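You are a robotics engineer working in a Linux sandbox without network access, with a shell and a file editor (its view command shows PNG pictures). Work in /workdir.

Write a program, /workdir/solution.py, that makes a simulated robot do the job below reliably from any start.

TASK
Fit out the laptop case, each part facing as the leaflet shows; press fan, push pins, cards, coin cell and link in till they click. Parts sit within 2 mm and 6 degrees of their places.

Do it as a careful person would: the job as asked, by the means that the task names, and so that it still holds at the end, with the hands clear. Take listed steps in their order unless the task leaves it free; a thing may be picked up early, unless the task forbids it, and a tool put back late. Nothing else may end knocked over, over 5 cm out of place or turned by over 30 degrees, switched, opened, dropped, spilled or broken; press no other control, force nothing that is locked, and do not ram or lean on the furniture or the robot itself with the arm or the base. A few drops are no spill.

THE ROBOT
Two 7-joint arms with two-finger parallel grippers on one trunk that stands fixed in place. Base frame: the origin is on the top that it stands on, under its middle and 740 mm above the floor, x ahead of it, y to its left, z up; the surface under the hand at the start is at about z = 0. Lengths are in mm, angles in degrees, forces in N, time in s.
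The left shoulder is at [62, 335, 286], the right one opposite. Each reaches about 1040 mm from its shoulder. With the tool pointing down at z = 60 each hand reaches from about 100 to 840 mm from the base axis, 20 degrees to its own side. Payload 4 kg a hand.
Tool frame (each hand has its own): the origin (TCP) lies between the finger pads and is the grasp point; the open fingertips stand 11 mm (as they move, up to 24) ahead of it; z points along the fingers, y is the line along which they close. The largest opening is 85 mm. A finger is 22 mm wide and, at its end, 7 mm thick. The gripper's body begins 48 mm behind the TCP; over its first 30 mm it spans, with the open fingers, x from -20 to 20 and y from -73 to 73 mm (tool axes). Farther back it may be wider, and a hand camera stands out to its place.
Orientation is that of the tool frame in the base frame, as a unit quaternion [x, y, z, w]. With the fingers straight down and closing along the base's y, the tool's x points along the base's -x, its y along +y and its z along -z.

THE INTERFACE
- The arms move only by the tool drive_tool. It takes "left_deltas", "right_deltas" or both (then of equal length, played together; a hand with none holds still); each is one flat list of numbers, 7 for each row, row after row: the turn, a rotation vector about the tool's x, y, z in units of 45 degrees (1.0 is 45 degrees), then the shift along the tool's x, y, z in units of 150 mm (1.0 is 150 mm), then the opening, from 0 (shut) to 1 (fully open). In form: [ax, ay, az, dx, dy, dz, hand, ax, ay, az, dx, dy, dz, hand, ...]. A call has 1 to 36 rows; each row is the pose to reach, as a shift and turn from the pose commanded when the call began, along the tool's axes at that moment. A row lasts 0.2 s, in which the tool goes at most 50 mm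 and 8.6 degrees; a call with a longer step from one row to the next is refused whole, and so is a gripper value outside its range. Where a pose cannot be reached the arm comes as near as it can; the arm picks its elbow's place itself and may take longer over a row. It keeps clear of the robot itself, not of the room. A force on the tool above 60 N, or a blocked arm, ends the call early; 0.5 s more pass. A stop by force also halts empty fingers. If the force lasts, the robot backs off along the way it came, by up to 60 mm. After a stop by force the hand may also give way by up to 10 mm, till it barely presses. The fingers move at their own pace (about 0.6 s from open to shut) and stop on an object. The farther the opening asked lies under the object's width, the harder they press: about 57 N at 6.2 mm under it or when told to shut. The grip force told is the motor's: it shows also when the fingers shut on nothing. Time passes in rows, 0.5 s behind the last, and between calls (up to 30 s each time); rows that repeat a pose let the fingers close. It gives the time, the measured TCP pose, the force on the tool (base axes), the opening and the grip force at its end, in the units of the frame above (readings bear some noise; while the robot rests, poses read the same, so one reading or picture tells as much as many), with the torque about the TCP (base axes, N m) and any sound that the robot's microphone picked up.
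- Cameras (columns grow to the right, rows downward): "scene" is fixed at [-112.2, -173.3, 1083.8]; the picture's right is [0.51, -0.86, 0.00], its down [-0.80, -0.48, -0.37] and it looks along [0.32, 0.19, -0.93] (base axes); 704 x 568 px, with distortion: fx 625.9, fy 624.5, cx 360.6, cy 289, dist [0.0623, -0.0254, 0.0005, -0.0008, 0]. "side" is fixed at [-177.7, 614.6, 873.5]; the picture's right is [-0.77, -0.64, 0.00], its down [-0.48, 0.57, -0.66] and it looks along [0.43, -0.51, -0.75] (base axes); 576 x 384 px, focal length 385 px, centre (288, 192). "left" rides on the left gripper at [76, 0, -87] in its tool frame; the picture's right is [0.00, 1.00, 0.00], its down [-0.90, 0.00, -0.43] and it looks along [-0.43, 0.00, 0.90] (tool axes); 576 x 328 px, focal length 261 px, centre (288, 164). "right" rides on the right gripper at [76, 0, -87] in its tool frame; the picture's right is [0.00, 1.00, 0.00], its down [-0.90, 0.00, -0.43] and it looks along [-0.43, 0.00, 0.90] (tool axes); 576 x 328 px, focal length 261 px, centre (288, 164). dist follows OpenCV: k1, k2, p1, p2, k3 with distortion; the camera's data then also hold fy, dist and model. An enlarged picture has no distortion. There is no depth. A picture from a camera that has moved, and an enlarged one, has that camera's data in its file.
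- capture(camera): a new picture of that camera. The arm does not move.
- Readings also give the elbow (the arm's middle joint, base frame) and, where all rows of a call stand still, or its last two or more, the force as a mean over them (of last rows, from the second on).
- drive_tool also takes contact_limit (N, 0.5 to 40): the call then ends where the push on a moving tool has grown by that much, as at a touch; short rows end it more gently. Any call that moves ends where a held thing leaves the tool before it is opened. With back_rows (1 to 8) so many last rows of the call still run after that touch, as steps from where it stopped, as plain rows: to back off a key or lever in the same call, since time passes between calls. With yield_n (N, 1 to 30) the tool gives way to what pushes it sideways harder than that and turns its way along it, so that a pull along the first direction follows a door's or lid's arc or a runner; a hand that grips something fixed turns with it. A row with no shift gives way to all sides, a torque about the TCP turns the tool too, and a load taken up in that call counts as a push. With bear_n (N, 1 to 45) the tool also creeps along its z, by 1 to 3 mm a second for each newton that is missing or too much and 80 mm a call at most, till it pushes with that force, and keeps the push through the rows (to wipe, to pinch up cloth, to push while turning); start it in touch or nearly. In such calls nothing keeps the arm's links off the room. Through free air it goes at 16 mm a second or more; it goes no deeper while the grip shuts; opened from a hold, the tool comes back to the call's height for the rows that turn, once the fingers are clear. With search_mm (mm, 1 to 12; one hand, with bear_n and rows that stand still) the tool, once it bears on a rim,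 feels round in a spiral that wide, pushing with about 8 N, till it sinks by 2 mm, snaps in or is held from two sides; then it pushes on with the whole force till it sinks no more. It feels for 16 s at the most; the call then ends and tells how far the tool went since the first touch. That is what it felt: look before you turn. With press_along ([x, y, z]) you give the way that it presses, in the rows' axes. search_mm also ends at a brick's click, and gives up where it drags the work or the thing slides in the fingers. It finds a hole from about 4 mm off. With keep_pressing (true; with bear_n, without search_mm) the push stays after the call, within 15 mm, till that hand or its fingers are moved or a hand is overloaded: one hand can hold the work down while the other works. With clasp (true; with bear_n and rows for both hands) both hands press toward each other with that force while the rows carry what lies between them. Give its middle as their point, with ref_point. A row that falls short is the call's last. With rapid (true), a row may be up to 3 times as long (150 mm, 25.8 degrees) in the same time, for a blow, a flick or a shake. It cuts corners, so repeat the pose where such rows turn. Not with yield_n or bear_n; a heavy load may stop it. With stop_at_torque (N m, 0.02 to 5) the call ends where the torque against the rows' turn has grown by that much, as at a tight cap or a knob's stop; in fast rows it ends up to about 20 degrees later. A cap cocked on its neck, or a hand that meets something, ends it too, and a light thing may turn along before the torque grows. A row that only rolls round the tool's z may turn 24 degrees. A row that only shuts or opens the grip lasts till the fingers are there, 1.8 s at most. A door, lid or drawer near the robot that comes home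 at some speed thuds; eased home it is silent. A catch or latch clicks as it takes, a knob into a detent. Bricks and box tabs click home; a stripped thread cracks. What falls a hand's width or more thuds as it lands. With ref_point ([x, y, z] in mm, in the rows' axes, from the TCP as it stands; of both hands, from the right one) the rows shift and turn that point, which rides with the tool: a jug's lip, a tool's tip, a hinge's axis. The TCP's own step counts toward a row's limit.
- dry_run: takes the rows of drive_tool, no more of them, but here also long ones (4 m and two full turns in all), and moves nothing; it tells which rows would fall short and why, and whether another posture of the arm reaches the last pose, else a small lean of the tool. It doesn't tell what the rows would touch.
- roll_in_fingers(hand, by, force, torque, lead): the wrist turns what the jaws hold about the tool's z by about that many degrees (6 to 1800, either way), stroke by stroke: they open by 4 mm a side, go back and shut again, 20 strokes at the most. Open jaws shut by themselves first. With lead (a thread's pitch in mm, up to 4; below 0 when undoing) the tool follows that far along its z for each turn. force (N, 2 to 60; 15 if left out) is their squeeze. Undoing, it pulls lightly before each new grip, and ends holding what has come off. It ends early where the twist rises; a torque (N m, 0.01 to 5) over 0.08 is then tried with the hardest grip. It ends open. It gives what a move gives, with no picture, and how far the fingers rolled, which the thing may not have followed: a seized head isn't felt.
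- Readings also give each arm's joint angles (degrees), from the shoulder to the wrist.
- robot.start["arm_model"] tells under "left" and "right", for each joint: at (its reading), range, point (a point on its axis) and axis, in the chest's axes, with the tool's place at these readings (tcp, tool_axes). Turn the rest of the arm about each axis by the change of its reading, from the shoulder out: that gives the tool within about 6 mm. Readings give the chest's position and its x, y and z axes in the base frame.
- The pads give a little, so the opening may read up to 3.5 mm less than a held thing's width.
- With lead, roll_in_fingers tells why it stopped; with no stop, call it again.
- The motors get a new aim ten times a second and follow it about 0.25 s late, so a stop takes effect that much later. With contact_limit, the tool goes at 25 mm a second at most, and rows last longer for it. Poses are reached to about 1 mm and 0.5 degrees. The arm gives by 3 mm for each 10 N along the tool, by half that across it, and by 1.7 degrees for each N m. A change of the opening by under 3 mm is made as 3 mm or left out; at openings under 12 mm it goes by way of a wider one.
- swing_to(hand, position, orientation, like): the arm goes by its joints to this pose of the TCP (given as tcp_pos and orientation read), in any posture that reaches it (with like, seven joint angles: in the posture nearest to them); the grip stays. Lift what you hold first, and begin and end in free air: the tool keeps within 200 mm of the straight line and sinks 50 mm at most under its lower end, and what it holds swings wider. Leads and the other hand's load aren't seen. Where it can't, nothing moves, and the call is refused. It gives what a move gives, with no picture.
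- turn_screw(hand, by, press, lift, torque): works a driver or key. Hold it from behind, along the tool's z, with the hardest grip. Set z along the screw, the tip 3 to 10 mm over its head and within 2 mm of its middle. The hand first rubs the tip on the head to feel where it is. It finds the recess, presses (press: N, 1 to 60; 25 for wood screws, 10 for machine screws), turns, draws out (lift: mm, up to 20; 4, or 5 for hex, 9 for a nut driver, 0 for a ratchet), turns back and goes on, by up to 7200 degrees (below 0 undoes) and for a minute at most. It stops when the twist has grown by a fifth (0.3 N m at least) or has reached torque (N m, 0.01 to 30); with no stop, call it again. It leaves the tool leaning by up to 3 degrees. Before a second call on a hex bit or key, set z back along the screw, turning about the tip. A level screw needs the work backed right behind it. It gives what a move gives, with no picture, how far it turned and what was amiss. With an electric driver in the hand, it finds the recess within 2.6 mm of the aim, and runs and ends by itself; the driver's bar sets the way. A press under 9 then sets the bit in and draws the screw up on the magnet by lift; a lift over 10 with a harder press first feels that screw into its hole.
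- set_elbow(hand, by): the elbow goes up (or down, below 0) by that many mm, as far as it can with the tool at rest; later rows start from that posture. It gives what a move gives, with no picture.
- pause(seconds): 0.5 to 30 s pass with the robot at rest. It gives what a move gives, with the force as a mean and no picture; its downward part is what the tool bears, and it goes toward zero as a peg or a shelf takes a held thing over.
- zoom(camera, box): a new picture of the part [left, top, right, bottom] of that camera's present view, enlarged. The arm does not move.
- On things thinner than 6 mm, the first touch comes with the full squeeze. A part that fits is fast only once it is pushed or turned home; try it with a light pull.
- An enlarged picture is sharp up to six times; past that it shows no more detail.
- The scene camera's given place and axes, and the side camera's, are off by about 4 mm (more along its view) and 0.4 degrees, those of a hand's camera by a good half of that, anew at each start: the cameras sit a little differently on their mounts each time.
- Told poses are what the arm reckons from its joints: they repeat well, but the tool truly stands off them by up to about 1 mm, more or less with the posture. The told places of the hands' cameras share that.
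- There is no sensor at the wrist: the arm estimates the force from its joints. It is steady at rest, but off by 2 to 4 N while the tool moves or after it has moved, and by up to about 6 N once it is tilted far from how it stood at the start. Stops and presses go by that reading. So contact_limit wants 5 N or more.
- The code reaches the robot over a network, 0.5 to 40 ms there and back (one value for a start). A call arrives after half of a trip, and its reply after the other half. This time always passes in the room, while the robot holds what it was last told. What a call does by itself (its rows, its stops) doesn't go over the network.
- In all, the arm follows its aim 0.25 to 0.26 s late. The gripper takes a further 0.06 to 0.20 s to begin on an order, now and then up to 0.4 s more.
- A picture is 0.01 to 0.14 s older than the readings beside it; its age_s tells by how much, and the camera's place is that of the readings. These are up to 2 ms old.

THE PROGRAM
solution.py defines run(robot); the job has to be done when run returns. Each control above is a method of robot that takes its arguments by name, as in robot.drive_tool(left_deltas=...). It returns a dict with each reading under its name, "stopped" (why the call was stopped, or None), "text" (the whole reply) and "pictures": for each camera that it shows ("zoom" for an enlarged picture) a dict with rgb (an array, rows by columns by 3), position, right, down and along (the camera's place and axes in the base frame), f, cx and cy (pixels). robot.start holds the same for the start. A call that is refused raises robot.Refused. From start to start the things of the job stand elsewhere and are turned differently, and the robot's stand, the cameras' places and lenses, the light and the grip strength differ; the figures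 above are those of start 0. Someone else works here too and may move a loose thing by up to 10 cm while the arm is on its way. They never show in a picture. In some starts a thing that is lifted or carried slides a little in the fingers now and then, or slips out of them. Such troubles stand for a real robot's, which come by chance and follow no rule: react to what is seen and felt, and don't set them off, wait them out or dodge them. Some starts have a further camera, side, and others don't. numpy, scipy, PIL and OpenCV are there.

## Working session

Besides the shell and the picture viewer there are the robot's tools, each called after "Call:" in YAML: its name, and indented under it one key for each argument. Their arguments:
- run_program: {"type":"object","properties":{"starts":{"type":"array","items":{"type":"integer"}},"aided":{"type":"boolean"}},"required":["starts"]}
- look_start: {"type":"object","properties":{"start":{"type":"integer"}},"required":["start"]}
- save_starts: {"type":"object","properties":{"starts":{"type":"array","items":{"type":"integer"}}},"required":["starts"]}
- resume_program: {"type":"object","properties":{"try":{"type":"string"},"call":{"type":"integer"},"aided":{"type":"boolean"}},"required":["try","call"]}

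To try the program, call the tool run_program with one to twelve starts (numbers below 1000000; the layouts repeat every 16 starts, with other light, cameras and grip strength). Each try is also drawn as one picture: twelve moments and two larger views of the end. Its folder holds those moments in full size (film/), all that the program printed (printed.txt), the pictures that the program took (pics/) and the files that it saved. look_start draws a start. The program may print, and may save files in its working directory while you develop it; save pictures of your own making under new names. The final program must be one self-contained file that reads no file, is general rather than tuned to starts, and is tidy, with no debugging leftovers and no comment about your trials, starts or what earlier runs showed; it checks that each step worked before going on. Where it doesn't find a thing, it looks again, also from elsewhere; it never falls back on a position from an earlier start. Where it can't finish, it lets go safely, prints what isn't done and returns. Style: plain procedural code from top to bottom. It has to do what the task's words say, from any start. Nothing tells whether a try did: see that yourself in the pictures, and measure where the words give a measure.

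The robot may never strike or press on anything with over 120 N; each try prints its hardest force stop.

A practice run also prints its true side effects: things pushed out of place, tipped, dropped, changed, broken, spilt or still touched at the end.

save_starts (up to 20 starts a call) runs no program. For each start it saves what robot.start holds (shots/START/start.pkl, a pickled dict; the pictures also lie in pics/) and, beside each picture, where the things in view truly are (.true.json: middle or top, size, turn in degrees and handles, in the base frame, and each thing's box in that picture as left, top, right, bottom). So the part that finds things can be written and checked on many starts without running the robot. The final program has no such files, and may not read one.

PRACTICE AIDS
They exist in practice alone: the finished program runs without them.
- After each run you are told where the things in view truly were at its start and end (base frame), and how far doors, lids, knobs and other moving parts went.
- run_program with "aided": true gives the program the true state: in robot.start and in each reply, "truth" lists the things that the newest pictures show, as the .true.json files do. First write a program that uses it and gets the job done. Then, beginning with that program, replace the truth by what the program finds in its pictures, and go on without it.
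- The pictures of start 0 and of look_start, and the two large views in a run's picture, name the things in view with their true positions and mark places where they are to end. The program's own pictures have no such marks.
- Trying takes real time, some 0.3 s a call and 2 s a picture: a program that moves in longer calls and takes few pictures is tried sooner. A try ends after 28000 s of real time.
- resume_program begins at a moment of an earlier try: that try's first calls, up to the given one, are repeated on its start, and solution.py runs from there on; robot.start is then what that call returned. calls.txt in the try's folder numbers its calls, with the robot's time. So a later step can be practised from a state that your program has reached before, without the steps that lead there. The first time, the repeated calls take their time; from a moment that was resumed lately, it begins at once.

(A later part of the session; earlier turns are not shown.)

```bash
cd /workdir && cat src/a_head.py src/h_job.py src/i_run.py
```

```text
"""Fits out the laptop case in the leaflet's order, guided by the hand cameras.

Every thing is a small model of convex bodies. Models are found in overview pictures, fitted to the edges
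of close pictures, and then picked, set on their seats, pressed and checked one after the other.
Lengths are in mm and angles in degrees; poses are 4 x 4 matrices in the base frame.
"""
from itertools import islice, product

import cv2
import numpy as np
from numpy.linalg import inv, norm
from scipy.sparse.csgraph import dijkstra
from scipy.spatial import ConvexHull
from scipy.spatial.transform import Rotation

S = {}
SIDE = {'left': 1, 'right': -1}
OTHER = {'left': 'right', 'right': 'left'}


class Failed(Exception):
    """A step did not work; the caller looks again and tries anew."""


class Refusal(Failed):
    """The robot would not take an order."""


# ---------------------------------------------------------------- poses

def turn(axis, degrees=1.0):
    return cv2.Rodrigues(np.asarray(axis, float) * np.radians(degrees))[0]


def rotvec(R):
    return Rotation.from_matrix(R).as_rotvec(degrees=True)


def frame(R=np.eye(3), p=(0, 0, 0)):
    T = np.eye(4)
    T[:3, :3], T[:3, 3] = R, p
    return T


def shift(x, y, z):
    return frame(p=(x, y, z))


def rx(a):
    return frame(turn((1, 0, 0), a))


def ry(a):
    return frame(turn((0, 1, 0), a))


def rz(a):
    return frame(turn((0, 0, 1), a))


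def apply(T, P):
    return np.asarray(P, float) @ T[:3, :3].T + T[:3, 3]


def gap(A, B):
    """The shift and the turn that lead from pose A to pose B, in A's axes."""
    D = inv(A) @ B
    return np.r_[D[:3, 3], rotvec(D[:3, :3])]


def nudge(d):
    return frame(turn(d[3:]), d[:3])


def unit(v):
    return v / (norm(v, axis=-1, keepdims=True) + 1e-9)


def heading(v):
    return np.degrees(np.arctan2(v[1], v[0]))


def climb(z):
    """How steeply a unit vector with this z rises."""
    return np.degrees(np.arcsin(np.clip(z, -1, 1)))


def lean(T):
    """How far a pose's z is from upright."""
    return 90 - climb(T[2, 2])


def raised(T, by):
    return shift(0, 0, by) @ T


def pointing(yaw, tilt=0.0):
    """A tool that points down with its camera toward yaw; a tilt above 0 swings the fingers toward the camera."""
    return rz(yaw) @ ry(-tilt) @ rx(180)


# ---------------------------------------------------------------- handling the parts

PROUD = 1.3
SQUEEZE = dict(port=4.2, pin=6.0)


def offsets(k, T):
    """How far a part at this pose in the case's frame is from its seat: sideways, upward and in its lean."""
    name, points = STEPS[k][0], SHAPES[STEPS[k][0]]['points']
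    moves = apply(T, points) - apply(home(k), points)
    sideways = norm(moves.mean(0)[:2]) if name in ('pin', 'coin') else norm(moves[:, :2], axis=1).max()
    return sideways, moves[:, 2].mean(), lean(T @ inv(home(k)))


def in_seat(k, T):
    """Whether a part at this pose in the case's frame needs no more than a push."""
    sideways, high, slant = offsets(k, T)
    return high < 4 and (sideways < 2.5 and slant < 18 if STEPS[k][0] == 'pin' else sideways < 1.8 and slant < 10)


def above(point):
    """A hand and a pose from which two close pictures of a point can be taken."""
    for tilt, yaw, hand in product(TILTS, range(0, 360, 45), SIDE):
        pose = shift(*point) @ pointing(yaw, tilt) @ shift(0, 0, -24)
        if workable(hand, pose, 50):
            return hand, pose
    return None


def stroke(hand, T, way):
    """Sets the shut fingertips down at a pose, or on what they meet above it, and draws them sideways."""
    set_fingers(hand, 0)
    move(hand, raised(T, 12), step=10)
    short = lower(hand, T)
    move(hand, shift(*way) @ raised(T, max(short - 1.5, 0)), step=3, contact_limit=16)
    move(hand, raised(aim(hand), 16), step=6)


def draw_out(thing):
    """Bears lightly on a part that the fingers cannot take where it lies, and draws it to where there is more room.
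    Tells whether a hand can do that."""
    name, T = thing['name'], thing['T']
    enter, leave = crossings(SHAPES[name], middle_of(name)[None], middle_of(name) + 100 * T[2, :3])
    top = apply(T, middle_of(name)) + (0, 0, 100 * leave[enter < leave].max(initial=0))
    S['drawn'] += 1
    for way, tilt, yaw, hand in product(ways_out(thing)[:6], (0, 15, -15, 30, -30, 43, -43), range(0, 360, 45), SIDE):
        poses = [shift(*top + way * share) @ rz(yaw) @ corner_at((-11 * (tilt == 0), 0, 0), 0, tilt, 0) for share in (0, 0.5, 1)]
        if all(workable(hand, pose, 0) and headroom(pose, 0, 0, neighbours(thing), 0.3) == 0 for pose in poses):
            travel(hand, raised(poses[0], 25))
            stroke(hand, raised(poses[0], -2), way)
            forget(thing)
            note(name, shift(*way * 0.7) @ T, 1)
            S['missed'] = [kind for kind in S['missed'] if kind == 'press']
            return True
    return False


def tip_over(hand, points, way):
    """Reaches over a part that stands on its edge with its corners at these points, and draws its top this way."""
    tips = apply(aim(hand), finger_points(0, 0))
    top, tip = points[points[:, 2] > points[:, 2].max() - 1.5].mean(0), tips[tips[:, 2] < tips[:, 2].min() + 0.5].mean(0)
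    start = shift(*top - 18 * way - (0, 0, 5) - tip) @ aim(hand)
    move(hand, raised(aim(hand), max(top[2] + 8 - tip[2], 0)), step=8)
    stroke(hand, start, 30 * way)


def choose(k):
    """Finds a part for this step and looks at it until there is a plan that has been seen from close by.
    What lies in the case is taken first. There is no plan for a part that lies in its seat already,
    unless pressing it has just failed. One that no grip takes is drawn out of its place."""
    name = STEPS[k][0]
    for _ in range(12):
        things = [thing for thing in S['things'] if thing['name'] == name and thing['score'] > 0.8 * all_known(name)]
        things.sort(key=lambda thing: -thing['score'] - (thing['score'] > 0.4) * within_case(thing['T']))
        if not things:
            views = survey(40)
            for lost in (False, True):
                seek(name, views, lost)
            continue
        thing, plan = things[0], plan_for(k, things[0])
        if thing['looks'] and in_seat(k, inv(thing['case']) @ thing['T']) and not (plan and S['missed'][-1:] == ['press']):
            return thing, None
        stuck = sum(kind != 'press' for kind in S['missed']) > 2 if plan else len(thing['looks']) > 1
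        if stuck and thing['looks'] and thing['score'] > 1.68 and S['drawn'] < 4 and draw_out(thing):
            continue
        if plan:
            hand, pose = plan['hand'], thing['T'] @ plan['grip']
            if looked_from(thing, hand, pose) and reachable(hand, (aim(hand), pose), plan['width']):
                return thing, plan
            examine(thing, hand, pose, plan['width'])
        elif len(thing['looks']) < 2 and above(thing['T'][:3, 3]):
            examine(thing, *above(thing['T'][:3, 3]), 40)
        else:
            doubt(thing)
    raise Failed(f'no {name} was found within reach')


def lower(hand, T):
    """Goes down to a pose unless something is touched first. Tells by how much it fell short."""
    before = force(hand)[2]
    for limit in (7, 8.5, 10):
        if not move(hand, T, step=2.5, contact_limit=limit) or force(hand)[2] - before > 3 or tool(hand)[2, 3] < T[2, 3] + 0.5:
            break
    return tool(hand)[2, 3] - T[2, 3]


def pick(thing, plan):
    """Takes a part up and notes how it is held. Where the fingers have little room, they go down till they touch;
    a grip that has failed before is taken deeper. A part that showed only faintly gets one try before it is sought anew."""
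    name, hand, width, pose = thing['name'], plan['hand'], plan['width'], thing['T'] @ plan['grip']
    thing['looks'] = []
    S['missed'].append(plan['kind'])
    if thing['score'] < 1.58:
        doubt(thing)
    if move(hand, raised(pose, 13), width + plan['spread'], step=15):
        raise Failed('stopped above the part')
    deeper = max(min(plan['rise'], 0.9), 0.9 * (plan['spare'] < 1.2)) + 1.5 * (S['missed'].count(plan['kind']) > 1)
    if lower(hand, raised(pose, -deeper)) - deeper > max(plan['spare'] - plan['rise'], 1.2):
        raise Failed('the fingers met something')
    set_fingers(hand, width - SQUEEZE.get(name, 2.5 if plan['true'] else 4.5))
    if not holding(hand) or abs(opening(hand) - width) > (2 if plan['true'] else 4):
        set_fingers(hand, width + plan['spread'])
        raise Failed('the grip did not take')
    G = plan['grip'].copy()
    G[:3, 3] += G[:3, :3] @ (gap(pose, tool(hand))[:3] * (1, 0, 1))
    forget(thing)
    S['load'] = dict(plan, name=name, grip=G, width=opening(hand), cost=0, source=thing['T'])
    if move(hand, raised(aim(hand), 16), step=6) or not holding(hand):
        raise Failed('the part was not lifted')
    S['missed'].pop()


def in_hand(name, G, view):
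    """The tool's pose in the held part's frame, as the picture shows it."""
    across = np.abs(G[:3, 1]) > 0.7
    spread = (*np.where(across, 0.3, (1.0, 1.0, 0.5)), *np.where(across, 2.5, (0.7, 0.7, 8 if name == 'coin' else 0.7)))
    view, best = dict(view, blockers=view['blockers'][:1]), (0.0, None)
    for n, (a, x) in enumerate(product((0, 9, -9), (0, 3, -3, 6, -6, 10, -10))):
        start = view['tool'] @ shift(x, 0, 20) @ ry(a) @ shift(0, 0, -20) @ inv(G)
        T, shares = fit(SHAPES[name], start, [view], spread, 1.5)
        best = max(best, (shares[0] - 0.1 * (n > 0), T), key=lambda result: result[0])
        if best[0] > 0.72:
            break
    if best[0] < 0.35:
        raise Failed('the part does not show in the hand')
    return inv(best[1]) @ view['tool']


def let_go(spread, back=0.0):
    """Opens the fingers by so much, draws them back along themselves if asked, and lifts the hand."""
    hand, width = S['load']['hand'], S['load']['width']
    S['load'] = None
    set_fingers(hand, width + spread)
    if back:
        move(hand, aim(hand) @ shift(0, 0, -back), step=4)
    move(hand, raised(aim(hand), 14), step=5)


def hovering(T):
    """The pose over a seat from which the held part is lined up; a pin stays higher, so that its hole shows."""
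    return raised(T, 16 if S['load']['name'] == 'pin' else 11)


def line_up(k, seat):
    """Brings the held part over its seat by the picture. Gives the tool's pose at the seat."""
    name, hand = S['load']['name'], S['load']['hand']
    shape = SHAPES[name]
    for _ in range(4):
        if not holding(hand):
            raise Failed('the part slipped out')
        view = look(hand, np.r_[apply(tool(hand) @ inv(S['load']['grip']), shape['points']), apply(S['case'] @ seat, shape['points'])], 28)
        G = S['load']['grip'] = in_hand(name, S['load']['grip'], view)
        view['blockers'].append((shape, view['tool'] @ inv(G)))
        case = case_in([view])
        if name == 'pin':
            case = shift(*to_hole(apply(case, STEPS[k][1]), view)) @ case
        goal = case @ seat @ G
        d = gap(tool(hand), hovering(goal))
        if not reachable(hand, (aim(hand), goal), S['load']['width']):
            raise Failed('the part cannot be lined up')
        if move(hand, hovering(goal), step=8):
            raise Failed('stopped above the seat')
        if norm(d[:3]) < 3 and norm(d[3:]) < 1.5:
            break
    return goal


def ease_in(hand, T):
    """Goes down in small steps and feels at rest after each, since the arm feels little while a level tool moves.
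    Tells by how much it fell short."""
    move(hand, raised(T, 6), step=3)
    before = force(hand)[2]
    for height in (4.4, 3.2, 2.1, 1, 0):
        if move(hand, raised(T, height)) or force(hand)[2] - before > 5:
            break
    return tool(hand)[2, 3] - T[2, 3]


def set_in(k, seat):
    """Carries the held part to its seat, lines it up and lets it in. Where a pin misses its hole, it is tried all round."""
    load, pressed, is_pin = S['load'], STEPS[k][2], STEPS[k][0] == 'pin'
    hand = load['hand']
    travel(hand, hovering(S['case'] @ seat @ load['grip']), load_of(load['name'], load['grip']))
    for attempt, aside in enumerate([(0, 0), *circle(0, 0, 1.2, 6)] if is_pin else [(0, 0)] * 3):
        goal = shift(*aside, 0) @ line_up(k, seat)
        rise = max(headroom(seat @ load['grip'], load['width'] - 1, 0, in_case()), PROUD * pressed)
        if rise > 6:
            raise Failed('the part has slid too far in the fingers')
        if is_pin:
            deep_enough = ease_in(hand, raised(goal, PROUD + 0.2)) < 2.7
        else:
            deep_enough = lower(hand, raised(goal, rise + 0.2)) < 1.8 + 0.5 * attempt
        if deep_enough:
            return let_go(LET_GO)
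        move(hand, hovering(goal), step=8)
    raise Failed('the part did not go into its seat')


def lay_down(plan):
    """Lays the held part on the mat; one that may stay standing on its edge is tipped over into its rest.
    Grips that failed where it lay before are then as good as any."""
    name, hand, G, width = (S['load'][key] for key in ('name', 'hand', 'grip', 'width'))
    left, T = min(put_poses(name, plan['rest'], G, width), key=lambda way: abs(way[0] - plan['left']), default=(0, None))
    if T is None:
        raise Failed('the part cannot be laid down')
    travel(hand, raised(T, 22), load_of(name, G))
    if not holding(hand):
        raise Failed('the part slipped out')
    lower(hand, T)
    let_go(OPEN_BY + 2, 12 * (left > 20))
    note(name, plan['rest'], 1)
    S['missed'] = [kind for kind in S['missed'] if kind == 'press']
    if left > 68:
        tip_over(hand, apply(T @ inv(G), SHAPES[name]['points']), -unit((T @ inv(G))[:3, :3] @ plan['rest'][2, :3] * (1, 1, 0)))


def press_pose(k, T):
    """A hand, and its pose in the case's frame, to press a part that lies at T in that frame: with the shut
    fingertips on its top, or for a pin with its head between them, so that they close the way it leans."""
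    name, place, _ = STEPS[k]
    top, found = apply(home(k), SHAPES[name]['points'])[:, 2].max(), []
    width, depth, first = (11, 3.8, heading(T[:, 0]) + 90) if name == 'pin' else (0, 0, 0)
    for hand, turned, tilt in product(SIDE, range(0, 360, 30 if name == 'pin' else 45), (0,) if name == 'pin' else (0, 12, -12, 24, -24)):
        local = corner_at((place[0] - 11 * (tilt == 0), place[1], top - depth), 0, tilt, width)
        local = shift(*place) @ rz(first + turned) @ shift(*-np.array(place)) @ local
        pose = S['case'] @ local
        if workable(hand, pose, width) and headroom(local, width, OPEN_BY * (name == 'pin'), in_case()) < 0.5:
            askew = 4 * np.sin(np.radians(turned * (1 if name == 'pin' else 2))) ** 2
            found.append((stretch(hand, pose) + S['idle'][hand] + norm(gap(tool(hand), pose)[3:]) / 300 + askew + abs(tilt), hand, local))
    if not found:
        raise Failed('no hand reaches the part to press it')
    return min(found, key=lambda way: way[0])[1:]


def check(k, hand, pose):
    """Looks at a seat. Gives the case's pose, and the part's pose in its frame or None if the part is not there."""
    name, seat = STEPS[k][0], S['case'] @ home(k)
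    shape = SHAPES[name]
    views = two_views(hand, pose, apply(seat, shape['points']), 30)
    for view in views:
        view['blockers'].append((shape, seat))
    case = case_in(views)
    fits = [fit(shape, shift(*start) @ case @ home(k), views, looseness(name, (2, 2, 2), 5), 1.5)
            for start in [(0, 0, 0.6), (0, 0, 3), *level(circle(0, 0, 1.2, 4), 1.8)]]
    T, shares = max(fits, key=lambda result: result[1].sum())
    score, T = contest(name, likeness(name, T, views, shares), T, views)
    return case, inv(case) @ T if score > 0.45 else None


def push(hand, most):
    """Pushes down, harder step by step and easing off what pushes sideways, until there is a click."""
    start, eased = tool(hand)[:3, 3], aim(hand)
    for _ in range(14):
        load, slide = force(hand) - S['unloaded'], tool(hand)[:3, 3] - start
        if S['clicked'] or norm(load) > most - 2 or norm(slide[:2]) > 2.5 or slide[2] < -5:
            break
        step = np.r_[0.1 * load[:2] - 0.5 * slide[:2], -0.3 * np.clip(most - norm(load), 4, 8)]
        if drive(hand, [shift(*step * part) @ aim(hand) for part in (0.5, 1, 1, 1)]):
            return
    move(hand, eased, step=4)


def press(name, hand, T, most):
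    """Presses a part home. A pin is held by its head meanwhile, which sets it upright."""
    width = (11 + OPEN_BY) * (name == 'pin')
    move(hand, raised(T, 12), width)
    set_fingers(hand, width)
    S['unloaded'] = force(hand)
    lower(hand, raised(T, PROUD * (name == 'pin')))
    if name == 'pin':
        set_fingers(hand, 5)
    if name != 'pin' or holding(hand):
        push(hand, most)
    if name == 'pin':
        set_fingers(hand, width)
    move(hand, raised(T, 14), step=5)


def settle(k, T):
    """Makes sure that a part let in about at T is home, pressing it if it is to click. If it is not, it counts as loose
    again. One that sits flush but gives no click is taken out and set in anew once."""
    name, _, pressed = STEPS[k]
    hand, local = press_pose(k, T)
    for attempt in range(4):
        case, T = check(k, hand, S['case'] @ local)
        if T is None or not in_seat(k, T):
            break
        sideways, high, slant = offsets(k, T)
        if sideways < 1.5 and high < 1.5 and slant < 4 and (not pressed or (attempt == 3 and 'press' in S['missed'])):
            return
        if attempt == 3:
            S['missed'].append('press')
        elif not (pressed and S['clicked']):
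            press(name, hand, case @ local, 54 if pressed else 8)
        if pressed and S['clicked']:
            return
    if not (pressed and S['clicked']):
        note(name, S['case'] @ (home(k) if T is None else T), 1)
        raise Failed('the part is not home')


def put_away(k):
    """Lifts the hands, and lays on the mat what is still held."""
    for hand in SIDE:
        if tool(hand)[2, 3] < 52:
            move(hand, raised(aim(hand), 16), step=8)
    if S['load'] and holding(S['load']['hand']):
        plan = staging_plan(k, [S['load']], tool(S['load']['hand'])[:3, 3])
        if plan is None:
            raise Failed('there is nowhere to lay the part down')
        lay_down(plan)


def recover(k):
    """Clears up after a try that went wrong: frees the hands and looks for a part that was lost."""
    put_away(k)
    load, S['load'] = S['load'], None
    if load:
        point = (tool(load['hand']) @ inv(load['grip']))[:3, 3]
        if norm(point[:2] - load['source'][:2, 3]) < 15:
            note(load['name'], load['source'], 2)
        else:
            search(load['name'], point)


def fit_part(k):
    """Does one of the leaflet's steps, by way of the mat if no one grip serves from where the part lies."""
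    for _ in range(4):
        thing, plan = choose(k)
        if plan is None:
            forget(thing)
            return settle(k, inv(thing['case']) @ thing['T'])
        pick(thing, plan)
        if 'seat' in plan:
            set_in(k, plan['seat'])
            return settle(k, plan['seat'])
        lay_down(plan)
    raise Failed('no grip serves')


# ---------------------------------------------------------------- the job

def tried(action, times):
    """Does something, over again if it fails. Tells whether it worked."""
    for _ in range(times):
        try:
            action()
            return True
        except Failed as failure:
            print('trying again:', failure)
    return False


def do_step(k, seated=False):
    """Fits one part, mending what goes wrong on the way; a part that is in already is first looked at."""
    def attempt():
        nonlocal seated
        if seated:
            seated = False
            return settle(k, home(k))
        recover(k)
        fit_part(k)

    def picture_case():
        S['before'] = overview(*vantage(S['case'][:3, 3], 370, thrift=1000))

    S['placed'].pop(k, None)
    S.update(clicked=k in S['latched'], barred=[], missed=[], doubted=[], drawn=0)
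    if not (tried(picture_case, 3) and tried(attempt, 14)):
        return False
    S['placed'][k] = home(k)
    if S['clicked']:
        S['latched'].add(k)
    return True


def astray():
    """The steps whose parts do not show in their seats in pictures of the whole case. The battery hides the touchpad."""
    doubtful = [k for k, step in enumerate(STEPS) if step[0] != 'touchpad']
    for x in (-80, 80):
        view = overview(*vantage(apply(S['case'], (x, 0, 15)), 290))
        case = case_in([view])
        for k in list(doubtful):
            name = STEPS[k][0]
            T, shares = fit(SHAPES[name], case @ home(k), [view], looseness(name, (2, 2, 0.3), 0.5), 1.5)
            score, T = contest(name, likeness(name, T, [view], shares), T, [view])
            if score > 0.48 and offsets(k, inv(case) @ T)[0] < 1.8:
                doubtful.remove(k)
    return doubtful


def fit_out():
    """Goes through the leaflet and then looks the whole work over. Gives the steps that are not done."""
    if not tried(set_up, 3):
        return list(range(len(STEPS)))
    for k in range(len(STEPS)):
        if not do_step(k):
            tried(lambda: put_away(k), 3)
            return list(range(k, len(STEPS)))
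    doubtful = []
    tried(lambda: doubtful.extend(astray()), 3)
    return [k for k in doubtful if not do_step(k, seated=True)]


def run(robot):
    wake(robot)
    undone = fit_out()
    for hand in SIDE:
        tried(lambda: S['idle'][hand] or park(hand), 2)
    silent = [k for k, (_, _, pressed) in enumerate(STEPS) if pressed and k not in S['latched'] and k not in undone]
    for k in undone:
        print(f'not done: part {k + 1}, the {STEPS[k][0]}')
    for k in silent:
        print(f'not sure: part {k + 1}, the {STEPS[k][0]}, shows in its place, but no click was heard')
    if not undone and not silent:
        print('all parts are in')
```

```bash
cd /workdir && cat src/c_arm.py
```

```text
# ---------------------------------------------------------------- the arms

CAMERA = frame(np.array([[0, -0.9029, -0.4299], [1, 0, 0], [0, -0.4299, 0.9029]]), (76.0, 0.0, -87.0))
HAND_BALLS = np.array([(0, -50, -58, 24), (0, 0, -62, 22), (0, 50, -58, 24), (0, -25, -100, 34), (0, 25, -100, 34), (-20, 0, -110, 35),
                       (0, 0, -130, 42), (0, 0, -180, 46), (84, 0, -98, 34), (58, -25, -168, 30), (58, 25, -168, 30)], float)
STAND_BALLS = np.array([(0, 0, 10, 52), (0, 0, 50, 45), (45, 0, 85, 36), (0, 0, 90, 38), (-50, 0, 85, 40), (-95, 0, 85, 40)]
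                       + [(-0.28 * z + 22, 0, z, 30) for z in range(130, 900, 45)]
                       + [(55, y, z, 58) for y in (-330, 330) for z in range(10, 320, 50)], float)
CLUTTER = 31.0
NOTHING = np.zeros((0, 3))


def act(name, **arguments):
    try:
        S['now'] = {**S['now'], **getattr(S['robot'], name)(**arguments)}
    except S['robot'].Refused as refusal:
        raise Refusal(f'{name} was refused: {refusal}')
    S['clicked'] |= any(line.startswith('heard') and ('snap' in line or 'click' in line) for line in S['now']['text'].split('\n'))
    return S['now']


def tool(hand):
    """The tool's pose, brought in line with the place that the hand's camera told last."""
    return frame(Rotation.from_quat(S['now'][hand + '_orientation']).as_matrix(), S['now'][hand + '_tcp_pos'] + S['bias'][hand])


def force(hand):
    return np.array(S['now'][hand + '_contact_force'], float)


def joints(hand):
    return np.array(S['now'][hand + '_joint angles'], float)


def opening(hand):
    return S['now'][hand + '_opening']


def shoulder(hand):
    return np.array([60.0, 330.0 * SIDE[hand], 286.0])


def forward(hand, q):
    """The tool's pose, and each joint's place and axis, at these joint angles."""
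    arm = S['arm'][hand]
    R, p, points, axes = np.eye(3), S['chest'], [], []
    for at, point, axis, angle in zip(arm['at'], arm['point'], arm['axis'], q):
        points.append(R @ point + p)
        axes.append(R @ axis)
        R = R @ turn(axis, angle - at)
        p = points[-1] - R @ point
    return frame(R @ arm['tool_axes'].T, R @ arm['tcp'] + p), np.array(points), np.array(axes)


def posture(hand, T):
    """Joint angles for a pose with the elbow up, or None where it is out of reach or near a joint's end."""
    wrist = apply(T, (0, 0, -310)) - shoulder(hand)
    if not 248 < norm(wrist) < 715:
        return None
    bend = np.degrees(np.arccos((norm(wrist) ** 2 - 421 ** 2 - 314 ** 2) / (2 * 421 * 314)))
    rise = 90 - climb(unit(wrist)[2]) - climb(314 * np.sin(np.radians(bend)) / norm(wrist))
    q = np.array([-SIDE[hand] * heading(wrist), rise, 0, bend, 0, 0, 0])
    at, _, axes = forward(hand, q)
    basis = np.c_[np.cross(axes[5], axes[4]), axes[5], axes[4]]
    q[4:] = Rotation.from_matrix(basis.T @ T[:3, :3] @ at[:3, :3].T @ basis).as_euler('ZYZ', degrees=True)
    if abs(q[4]) > 90:
        q[4:] = q[4] + 180, -q[5], q[6] + 180
    for _ in range(8):
        at, points, axes = forward(hand, q)
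        miss = np.r_[(T[:3, 3] - at[:3, 3]) / 300, cv2.Rodrigues(T[:3, :3] @ at[:3, :3].T)[0].ravel()]
        if np.abs(miss).max() < 5e-3:
            q, limits = (q + 180) % 360 - 180, S['arm'][hand]['range']
            return q if min((q - limits[:, 0]).min(), (limits[:, 1] - q).min()) > 1.5 and abs(q[6]) < 168 else None
        J = np.c_[np.cross(axes, at[:3, 3] - points) / 300, axes].T * (1, 1, 0.1, 1, 1, 1, 1)
        q = q + np.degrees(J.T @ np.linalg.solve(J @ J.T + 1e-3 * np.eye(6), miss)) * (1, 1, 0.1, 1, 1, 1, 1)
    return None


def hand_balls(T, width=30.0, load=NOTHING):
    """Balls (x, y, z, radius) that hold the hand's body, then the fingers, then the corners of what they hold."""
    fingers = [(x, y * (width / 2 + 3), z, 5) for x in (-7, 7) for y in (-1, 1) for z in (tip_z(width) - 5, -10)]
    local = np.r_[HAND_BALLS, fingers, level(load, 0)]
    return np.c_[apply(T, local[:, :3]), local[:, 3]]


def arm_balls(hand, q, width=30.0, load=NOTHING):
    """Balls that hold the arm from above the shoulder, and then those of the hand."""
    T, points, _ = forward(hand, q)
    links = np.r_[np.linspace(points[1], points[3], 7)[4:], np.linspace(points[3], points[5], 6)[1:],
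                  np.linspace(points[5], points[6], 4)[1:3]]
    return np.r_[level(links, 50), hand_balls(T, width, load)]


def bottom(balls):
    return (balls[:, 2] - balls[:, 3]).min()


def room_for(hand, balls):
    """The least room between these balls and the walls, the leaflet, the robot's stand and the parked arm."""
    P, r = balls[:, :3], balls[:, 3]
    other_base = [(55, -330 * SIDE[hand], z, 70 + 20 * (z > 200)) for z in range(10, 320, 50)]
    fixed = np.r_[STAND_BALLS + (0, 0, 0, 6), other_base, S['parked'][OTHER[hand]] + (0, 0, 0, 25)]
    room = [(norm(P[:, None] - fixed[:, :3], axis=2) - fixed[:, 3]).min(1),
            S['bench'][1, 0] - P[:, 0], P[:, 1] - S['bench'][0, 1] + 30, S['bench'][1, 1] + 30 - P[:, 1]]
    if S['leaflet'] is not None:
        x, y, z = apply(inv(S['leaflet']), P).T
        room.append(np.max([np.abs(x) - 212, -y, 0.51 * z - 0.86 * y, z - 258], axis=0) - 4)
    return (np.min(room, axis=0) - r).min()


def reachable(hand, poses, width=30.0, load=NOTHING, room=0.0):
    """Whether the arm has room at all these poses and takes them in one and the same way."""
    postures = []
    for T in poses:
        q = posture(hand, T)
        if q is None or any(hand == other and norm(gap(T, U)[:3]) < 70 and norm(gap(T, U)[3:]) < 35 for other, U in S['barred']):
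            return False
        balls = arm_balls(hand, q, width, load)
        if room_for(hand, balls) < room or bottom(balls[:len(balls) - len(load) - 8]) < 14:
            return False
        postures.append(q)
    return np.ptp(postures, axis=0).max() < 75


def drive(hand, poses, grip=None, **options):
    """Plays poses as rows of one call; grip is the opening to ask for, in mm. Tells why it was stopped, if it was."""
    S['grip'][hand] = S['grip'][hand] if grip is None else float(np.clip(grip / 85, 0, 1))
    steps = [gap(aim(hand), pose).round(4) for pose in poses]
    rows = [float(v) for d in steps for v in (*(d[3:] / 45), *(d[:3] / 150), S['grip'][hand])]
    act('drive_tool', **{hand + '_deltas': rows}, **options)
    note_aim(hand, poses[-1])
    return S['now']['stopped']


def aim(hand):
    """The pose that the hand was last told to take; rows count from it."""
    return shift(*S['bias'][hand]) @ S['aim'][hand]


def note_aim(hand, T):
    given_up = S['now']['stopped'] or 'now the measured' in S['now']['text']
    S['aim'][hand] = shift(*-S['bias'][hand]) @ (tool(hand) if given_up else T)


def trim_aim(hand):
    """A hand in free air stands near its aim, so the reading corrects what the aim is thought to be."""
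    d = gap(aim(hand), tool(hand))
    S['aim'][hand] = S['aim'][hand] @ nudge(d * (1 if norm(d[:3]) > 1.2 else 0.4))


def move(hand, T, grip=None, step=30.0, **options):
    """Goes straight to a pose."""
    A = aim(hand)
    d = gap(A, T)
    n = int(np.clip(max(norm(d[:3]) / step, norm(d[3:]) / 6) + 1, 1, 35))
    return drive(hand, [A @ nudge(d * min(k / n, 1)) for k in range(1, n + 2)], grip, **options)


def set_fingers(hand, width):
    """Opens or shuts the fingers; a stop by force halts them, so they are then told once more."""
    if drive(hand, [aim(hand)] * 4, width):
        drive(hand, [aim(hand)] * 4, width)


def holding(hand):
    return S['now'][hand + '_gripper_force'] > 4 and opening(hand) > 3


def sweep(one, other):
    """The largest turn of a joint between two postures; the last joint counts less."""
    return (np.abs(other - one) * (1, 1, 1, 1, 1, 1, 0.4)).max(-1)


def swing(hand, T, q):
    """Goes by the joints, in stretches short enough to be taken as they are."""
    stretches = np.linspace(joints(hand), q, int(sweep(joints(hand), q) / 50) + 2)
    for before, like in zip(stretches, stretches[1:]):
        if sweep(joints(hand), before) > 8:
            raise Refusal('the arm took another posture')
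        pose = T if sweep(like, q) < 0.01 else forward(hand, like)[0]
        act('swing_to', hand=hand, position=(pose[:3, 3] - S['bias'][hand]).tolist(), like=like.tolist(),
            orientation=Rotation.from_matrix(pose[:3, :3]).as_quat().tolist())
        note_aim(hand, pose)
        if S['now']['stopped']:
            raise Failed('stopped on the way')


def glide(hand, q):
    """Follows the way of a swing row by row, for where the robot finds no way of its own. Tells whether the arm kept up."""
    poses = [forward(hand, like)[0] for like in np.linspace(joints(hand), q, int(sweep(joints(hand), q)) + 2)[1:]]
    for k in range(0, len(poses), 24):
        rows = poses[k:k + 24]
        if drive(hand, rows):
            raise Failed('stopped on the way')
        if norm(gap(tool(hand), rows[-1])) > 8:
            return False
    return True


def lifted(hand, T, load):
    """A pose raised until the hand and its load pass over all that lies on the bench."""
    return raised(T, max(CLUTTER + 4 - bottom(hand_balls(T, opening(hand), load)), 0))


def folded(hand, angle):
    """A pose high above the arm's base, from which the arm can turn any way."""
    return shift(*shoulder(hand)) @ rz(angle) @ shift(190, 0, 170) @ pointing(0)


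def stations(hand, end, load):
    """Poses through which a way to a pose may lead: at places between, turned in ways between, low and high."""
    start, middle = tool(hand), shoulder(hand) * (1, 1, 0)
    A, B = start[:3, 3], end[:3, 3]
    turns = [forward(hand, q)[0] for q in np.linspace(joints(hand), posture(hand, end), 4)]
    turns += [pointing(heading(T[:, 1]) + 90) for T in (start, end)]
    places = [*np.linspace(A, B, 4), middle + (230, -130 * SIDE[hand], 0), middle + (200, -270 * SIDE[hand], 0)]
    places += [middle + 250 * unit((P - middle) * (1, 1, 0)) for P in (A, B)]
    drawn_in = [folded(hand, heading(P - middle)) for P in (A, B)] + [raised(T, up) for T in (start, end) for up in (45, 150)]
    return drawn_in + [raised(lifted(hand, frame(T[:3, :3], place * (1, 1, 0)), load), up)
                       for T, place, up in product(turns, places, (0, 15, 90, 260))]


def toll(hand, one, other, load, pinched=0.0):
    """What a swing costs: its time, and more where there is little room or a load is carried high.
    pinched is the lack of room that is put up with, since the arm has it already."""
    postures = np.linspace(one, other, int(sweep(one, other) / 3) + 3)[1:]
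    room, highs = 25, []
    for q in np.r_[postures[len(postures) // 2:], postures[:len(postures) // 2]]:
        balls = arm_balls(hand, q, opening(hand), load)
        room = min(room, room_for(hand, balls))
        if room < -pinched or bottom(balls) < CLUTTER:
            return np.inf
        highs.append(bottom(balls[-len(load):]) - CLUTTER if len(load) else 0)
    return (1.5 + sweep(one, other) / 25) * (1 + np.mean(highs) / 20) + (25 - room) / 5


def route(hand, end, load, refused):
    """A cheap clear way to a pose as a list of (pose, joint angles), or None.
    Swings are tried only as they come up; the longer that takes, the more the tried ones are preferred."""
    stops = [(None, joints(hand)), (end, posture(hand, end))]
    if stops[1][1] is None:
        return None
    if not refused and toll(hand, stops[0][1], stops[1][1], load) < 4.5 + sweep(stops[0][1], stops[1][1]) / 20:
        return stops[1:]
    for T in stations(hand, end, load):
        q = posture(hand, T)
        if q is not None and min(sweep(q, other) for _, other in stops) > 1.5 and toll(hand, q, q, load) < np.inf:
            stops.append((T, q))
    Q = np.array([q for _, q in stops])
    high = np.array([bottom(arm_balls(hand, q, 30, load)[-len(load):]) - CLUTTER if len(load) else 0 for q in Q]).clip(0)
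    costs = (1.5 + sweep(Q[:, None], Q) / 25) * (1 + (high[:, None] + high) / 40)
    for one, other in refused:
        costs[np.ix_(sweep(Q, one) < 12, sweep(Q, other) < 12)] = np.inf
    known = np.zeros(costs.shape, bool)
    pinched = max(1 - room_for(hand, arm_balls(hand, Q[0], opening(hand), load)), 0)
    while known.sum() < 2500:
        doubt = np.where(known, 1, 1 + (known.sum() / 500) ** 2)
        before, way = dijkstra(costs * doubt, indices=0, return_predecessors=True)[1], [1]
        while way[0] > 0:
            way.insert(0, before[way[0]])
        if way[0] < 0:
            return None
        if known[way[:-1], way[1:]].all():
            return [stops[k] for k in way[1:]]
        for i, j in zip(way, way[1:]):
            if not known[i, j]:
                costs[i, j], known[i, j] = toll(hand, Q[i], Q[j], load, pinched * (i == 0)), True
    return None


def cross(hand, end, load):
    """Takes the arm over the bench to a pose. Tells whether there was a way."""
    refused = []
    while len(refused) < 4:
        way = route(hand, end, load, refused)
        if way is None:
            break
        try:
            for pose, q in way:
                swing(hand, pose, q)
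                if sweep(joints(hand), q) > 8 and pose is not way[-1][0]:
                    raise Refusal('the arm took another posture')
            return True
        except Refusal:
            refused.append((joints(hand), q))
    way = route(hand, end, load, []) if refused else None
    return way is not None and all(glide(hand, q) for _, q in way)


def travel(hand, T, load=NOTHING):
    """Goes to a pose: up, across and down, with the other arm parked. A pose that it cannot come to is barred."""
    if not S['idle'][OTHER[hand]]:
        park(OTHER[hand])
    S['idle'][hand] = False
    start = lifted(hand, aim(hand), load)
    if start[2, 3] > aim(hand)[2, 3] + 1 and move(hand, start, step=12):
        raise Failed('stopped on the way up')
    there = cross(hand, lifted(hand, T, load), load)
    if there and norm(gap(aim(hand), T)) > 1 and move(hand, T, step=12):
        raise Failed('stopped on the way down')
    if not there or norm(gap(tool(hand), T)) > 6:
        S['barred'].append((hand, T))
        raise Failed('there is no clear way')


def parking(hand):
    """The folded pose that is turned as far outward as the walls allow."""
    for angle in (90, 70, 50, 30, 10, -10):
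        T = folded(hand, SIDE[hand] * angle)
        P = arm_balls(hand, posture(hand, T))
        if (SIDE[hand] * (P[:, 1] - S['bench'][int(hand == 'left'), 1]) + P[:, 3]).max() < 0:
            break
    return T


def park(hand):
    other, S['idle'][OTHER[hand]] = S['idle'][OTHER[hand]], True
    try:
        travel(hand, parking(hand))
    finally:
        S['idle'][OTHER[hand]] = other
    S['idle'][hand] = True


def set_bench(corners):
    """Notes the bench's least and greatest x and y, and where the arms then park."""
    S['bench'] = np.array(corners, float)
    S['parked'] = {hand: arm_balls(hand, posture(hand, parking(hand))) for hand in SIDE}
    S['idle'] = {hand: norm(gap(tool(hand), parking(hand))) < 10 for hand in SIDE}


def wake(robot):
    arms = {hand: {key: np.array(value, float) for key, value in robot.start['arm_model'][hand].items()} for hand in SIDE}
    for arm in arms.values():
        arm['axis'] = unit(arm['axis'])
    S.clear()
    S.update(robot=robot, now=robot.start, arm=arms, chest=np.array(robot.start['chest position'], float), leaflet=None,
             case=None, grip=dict.fromkeys(SIDE, 1.0), fix=dict.fromkeys(SIDE, np.eye(4)), bias=dict.fromkeys(SIDE, np.zeros(3)),
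             white={}, views=[], things=[], doubted=[], barred=[], missed=[], placed={}, load=None, clicked=False,
             latched=set(), random=np.random.default_rng(0))
    S['aim'] = {hand: tool(hand) for hand in SIDE}
    set_bench([(-100, -430), (650, 430)])
```

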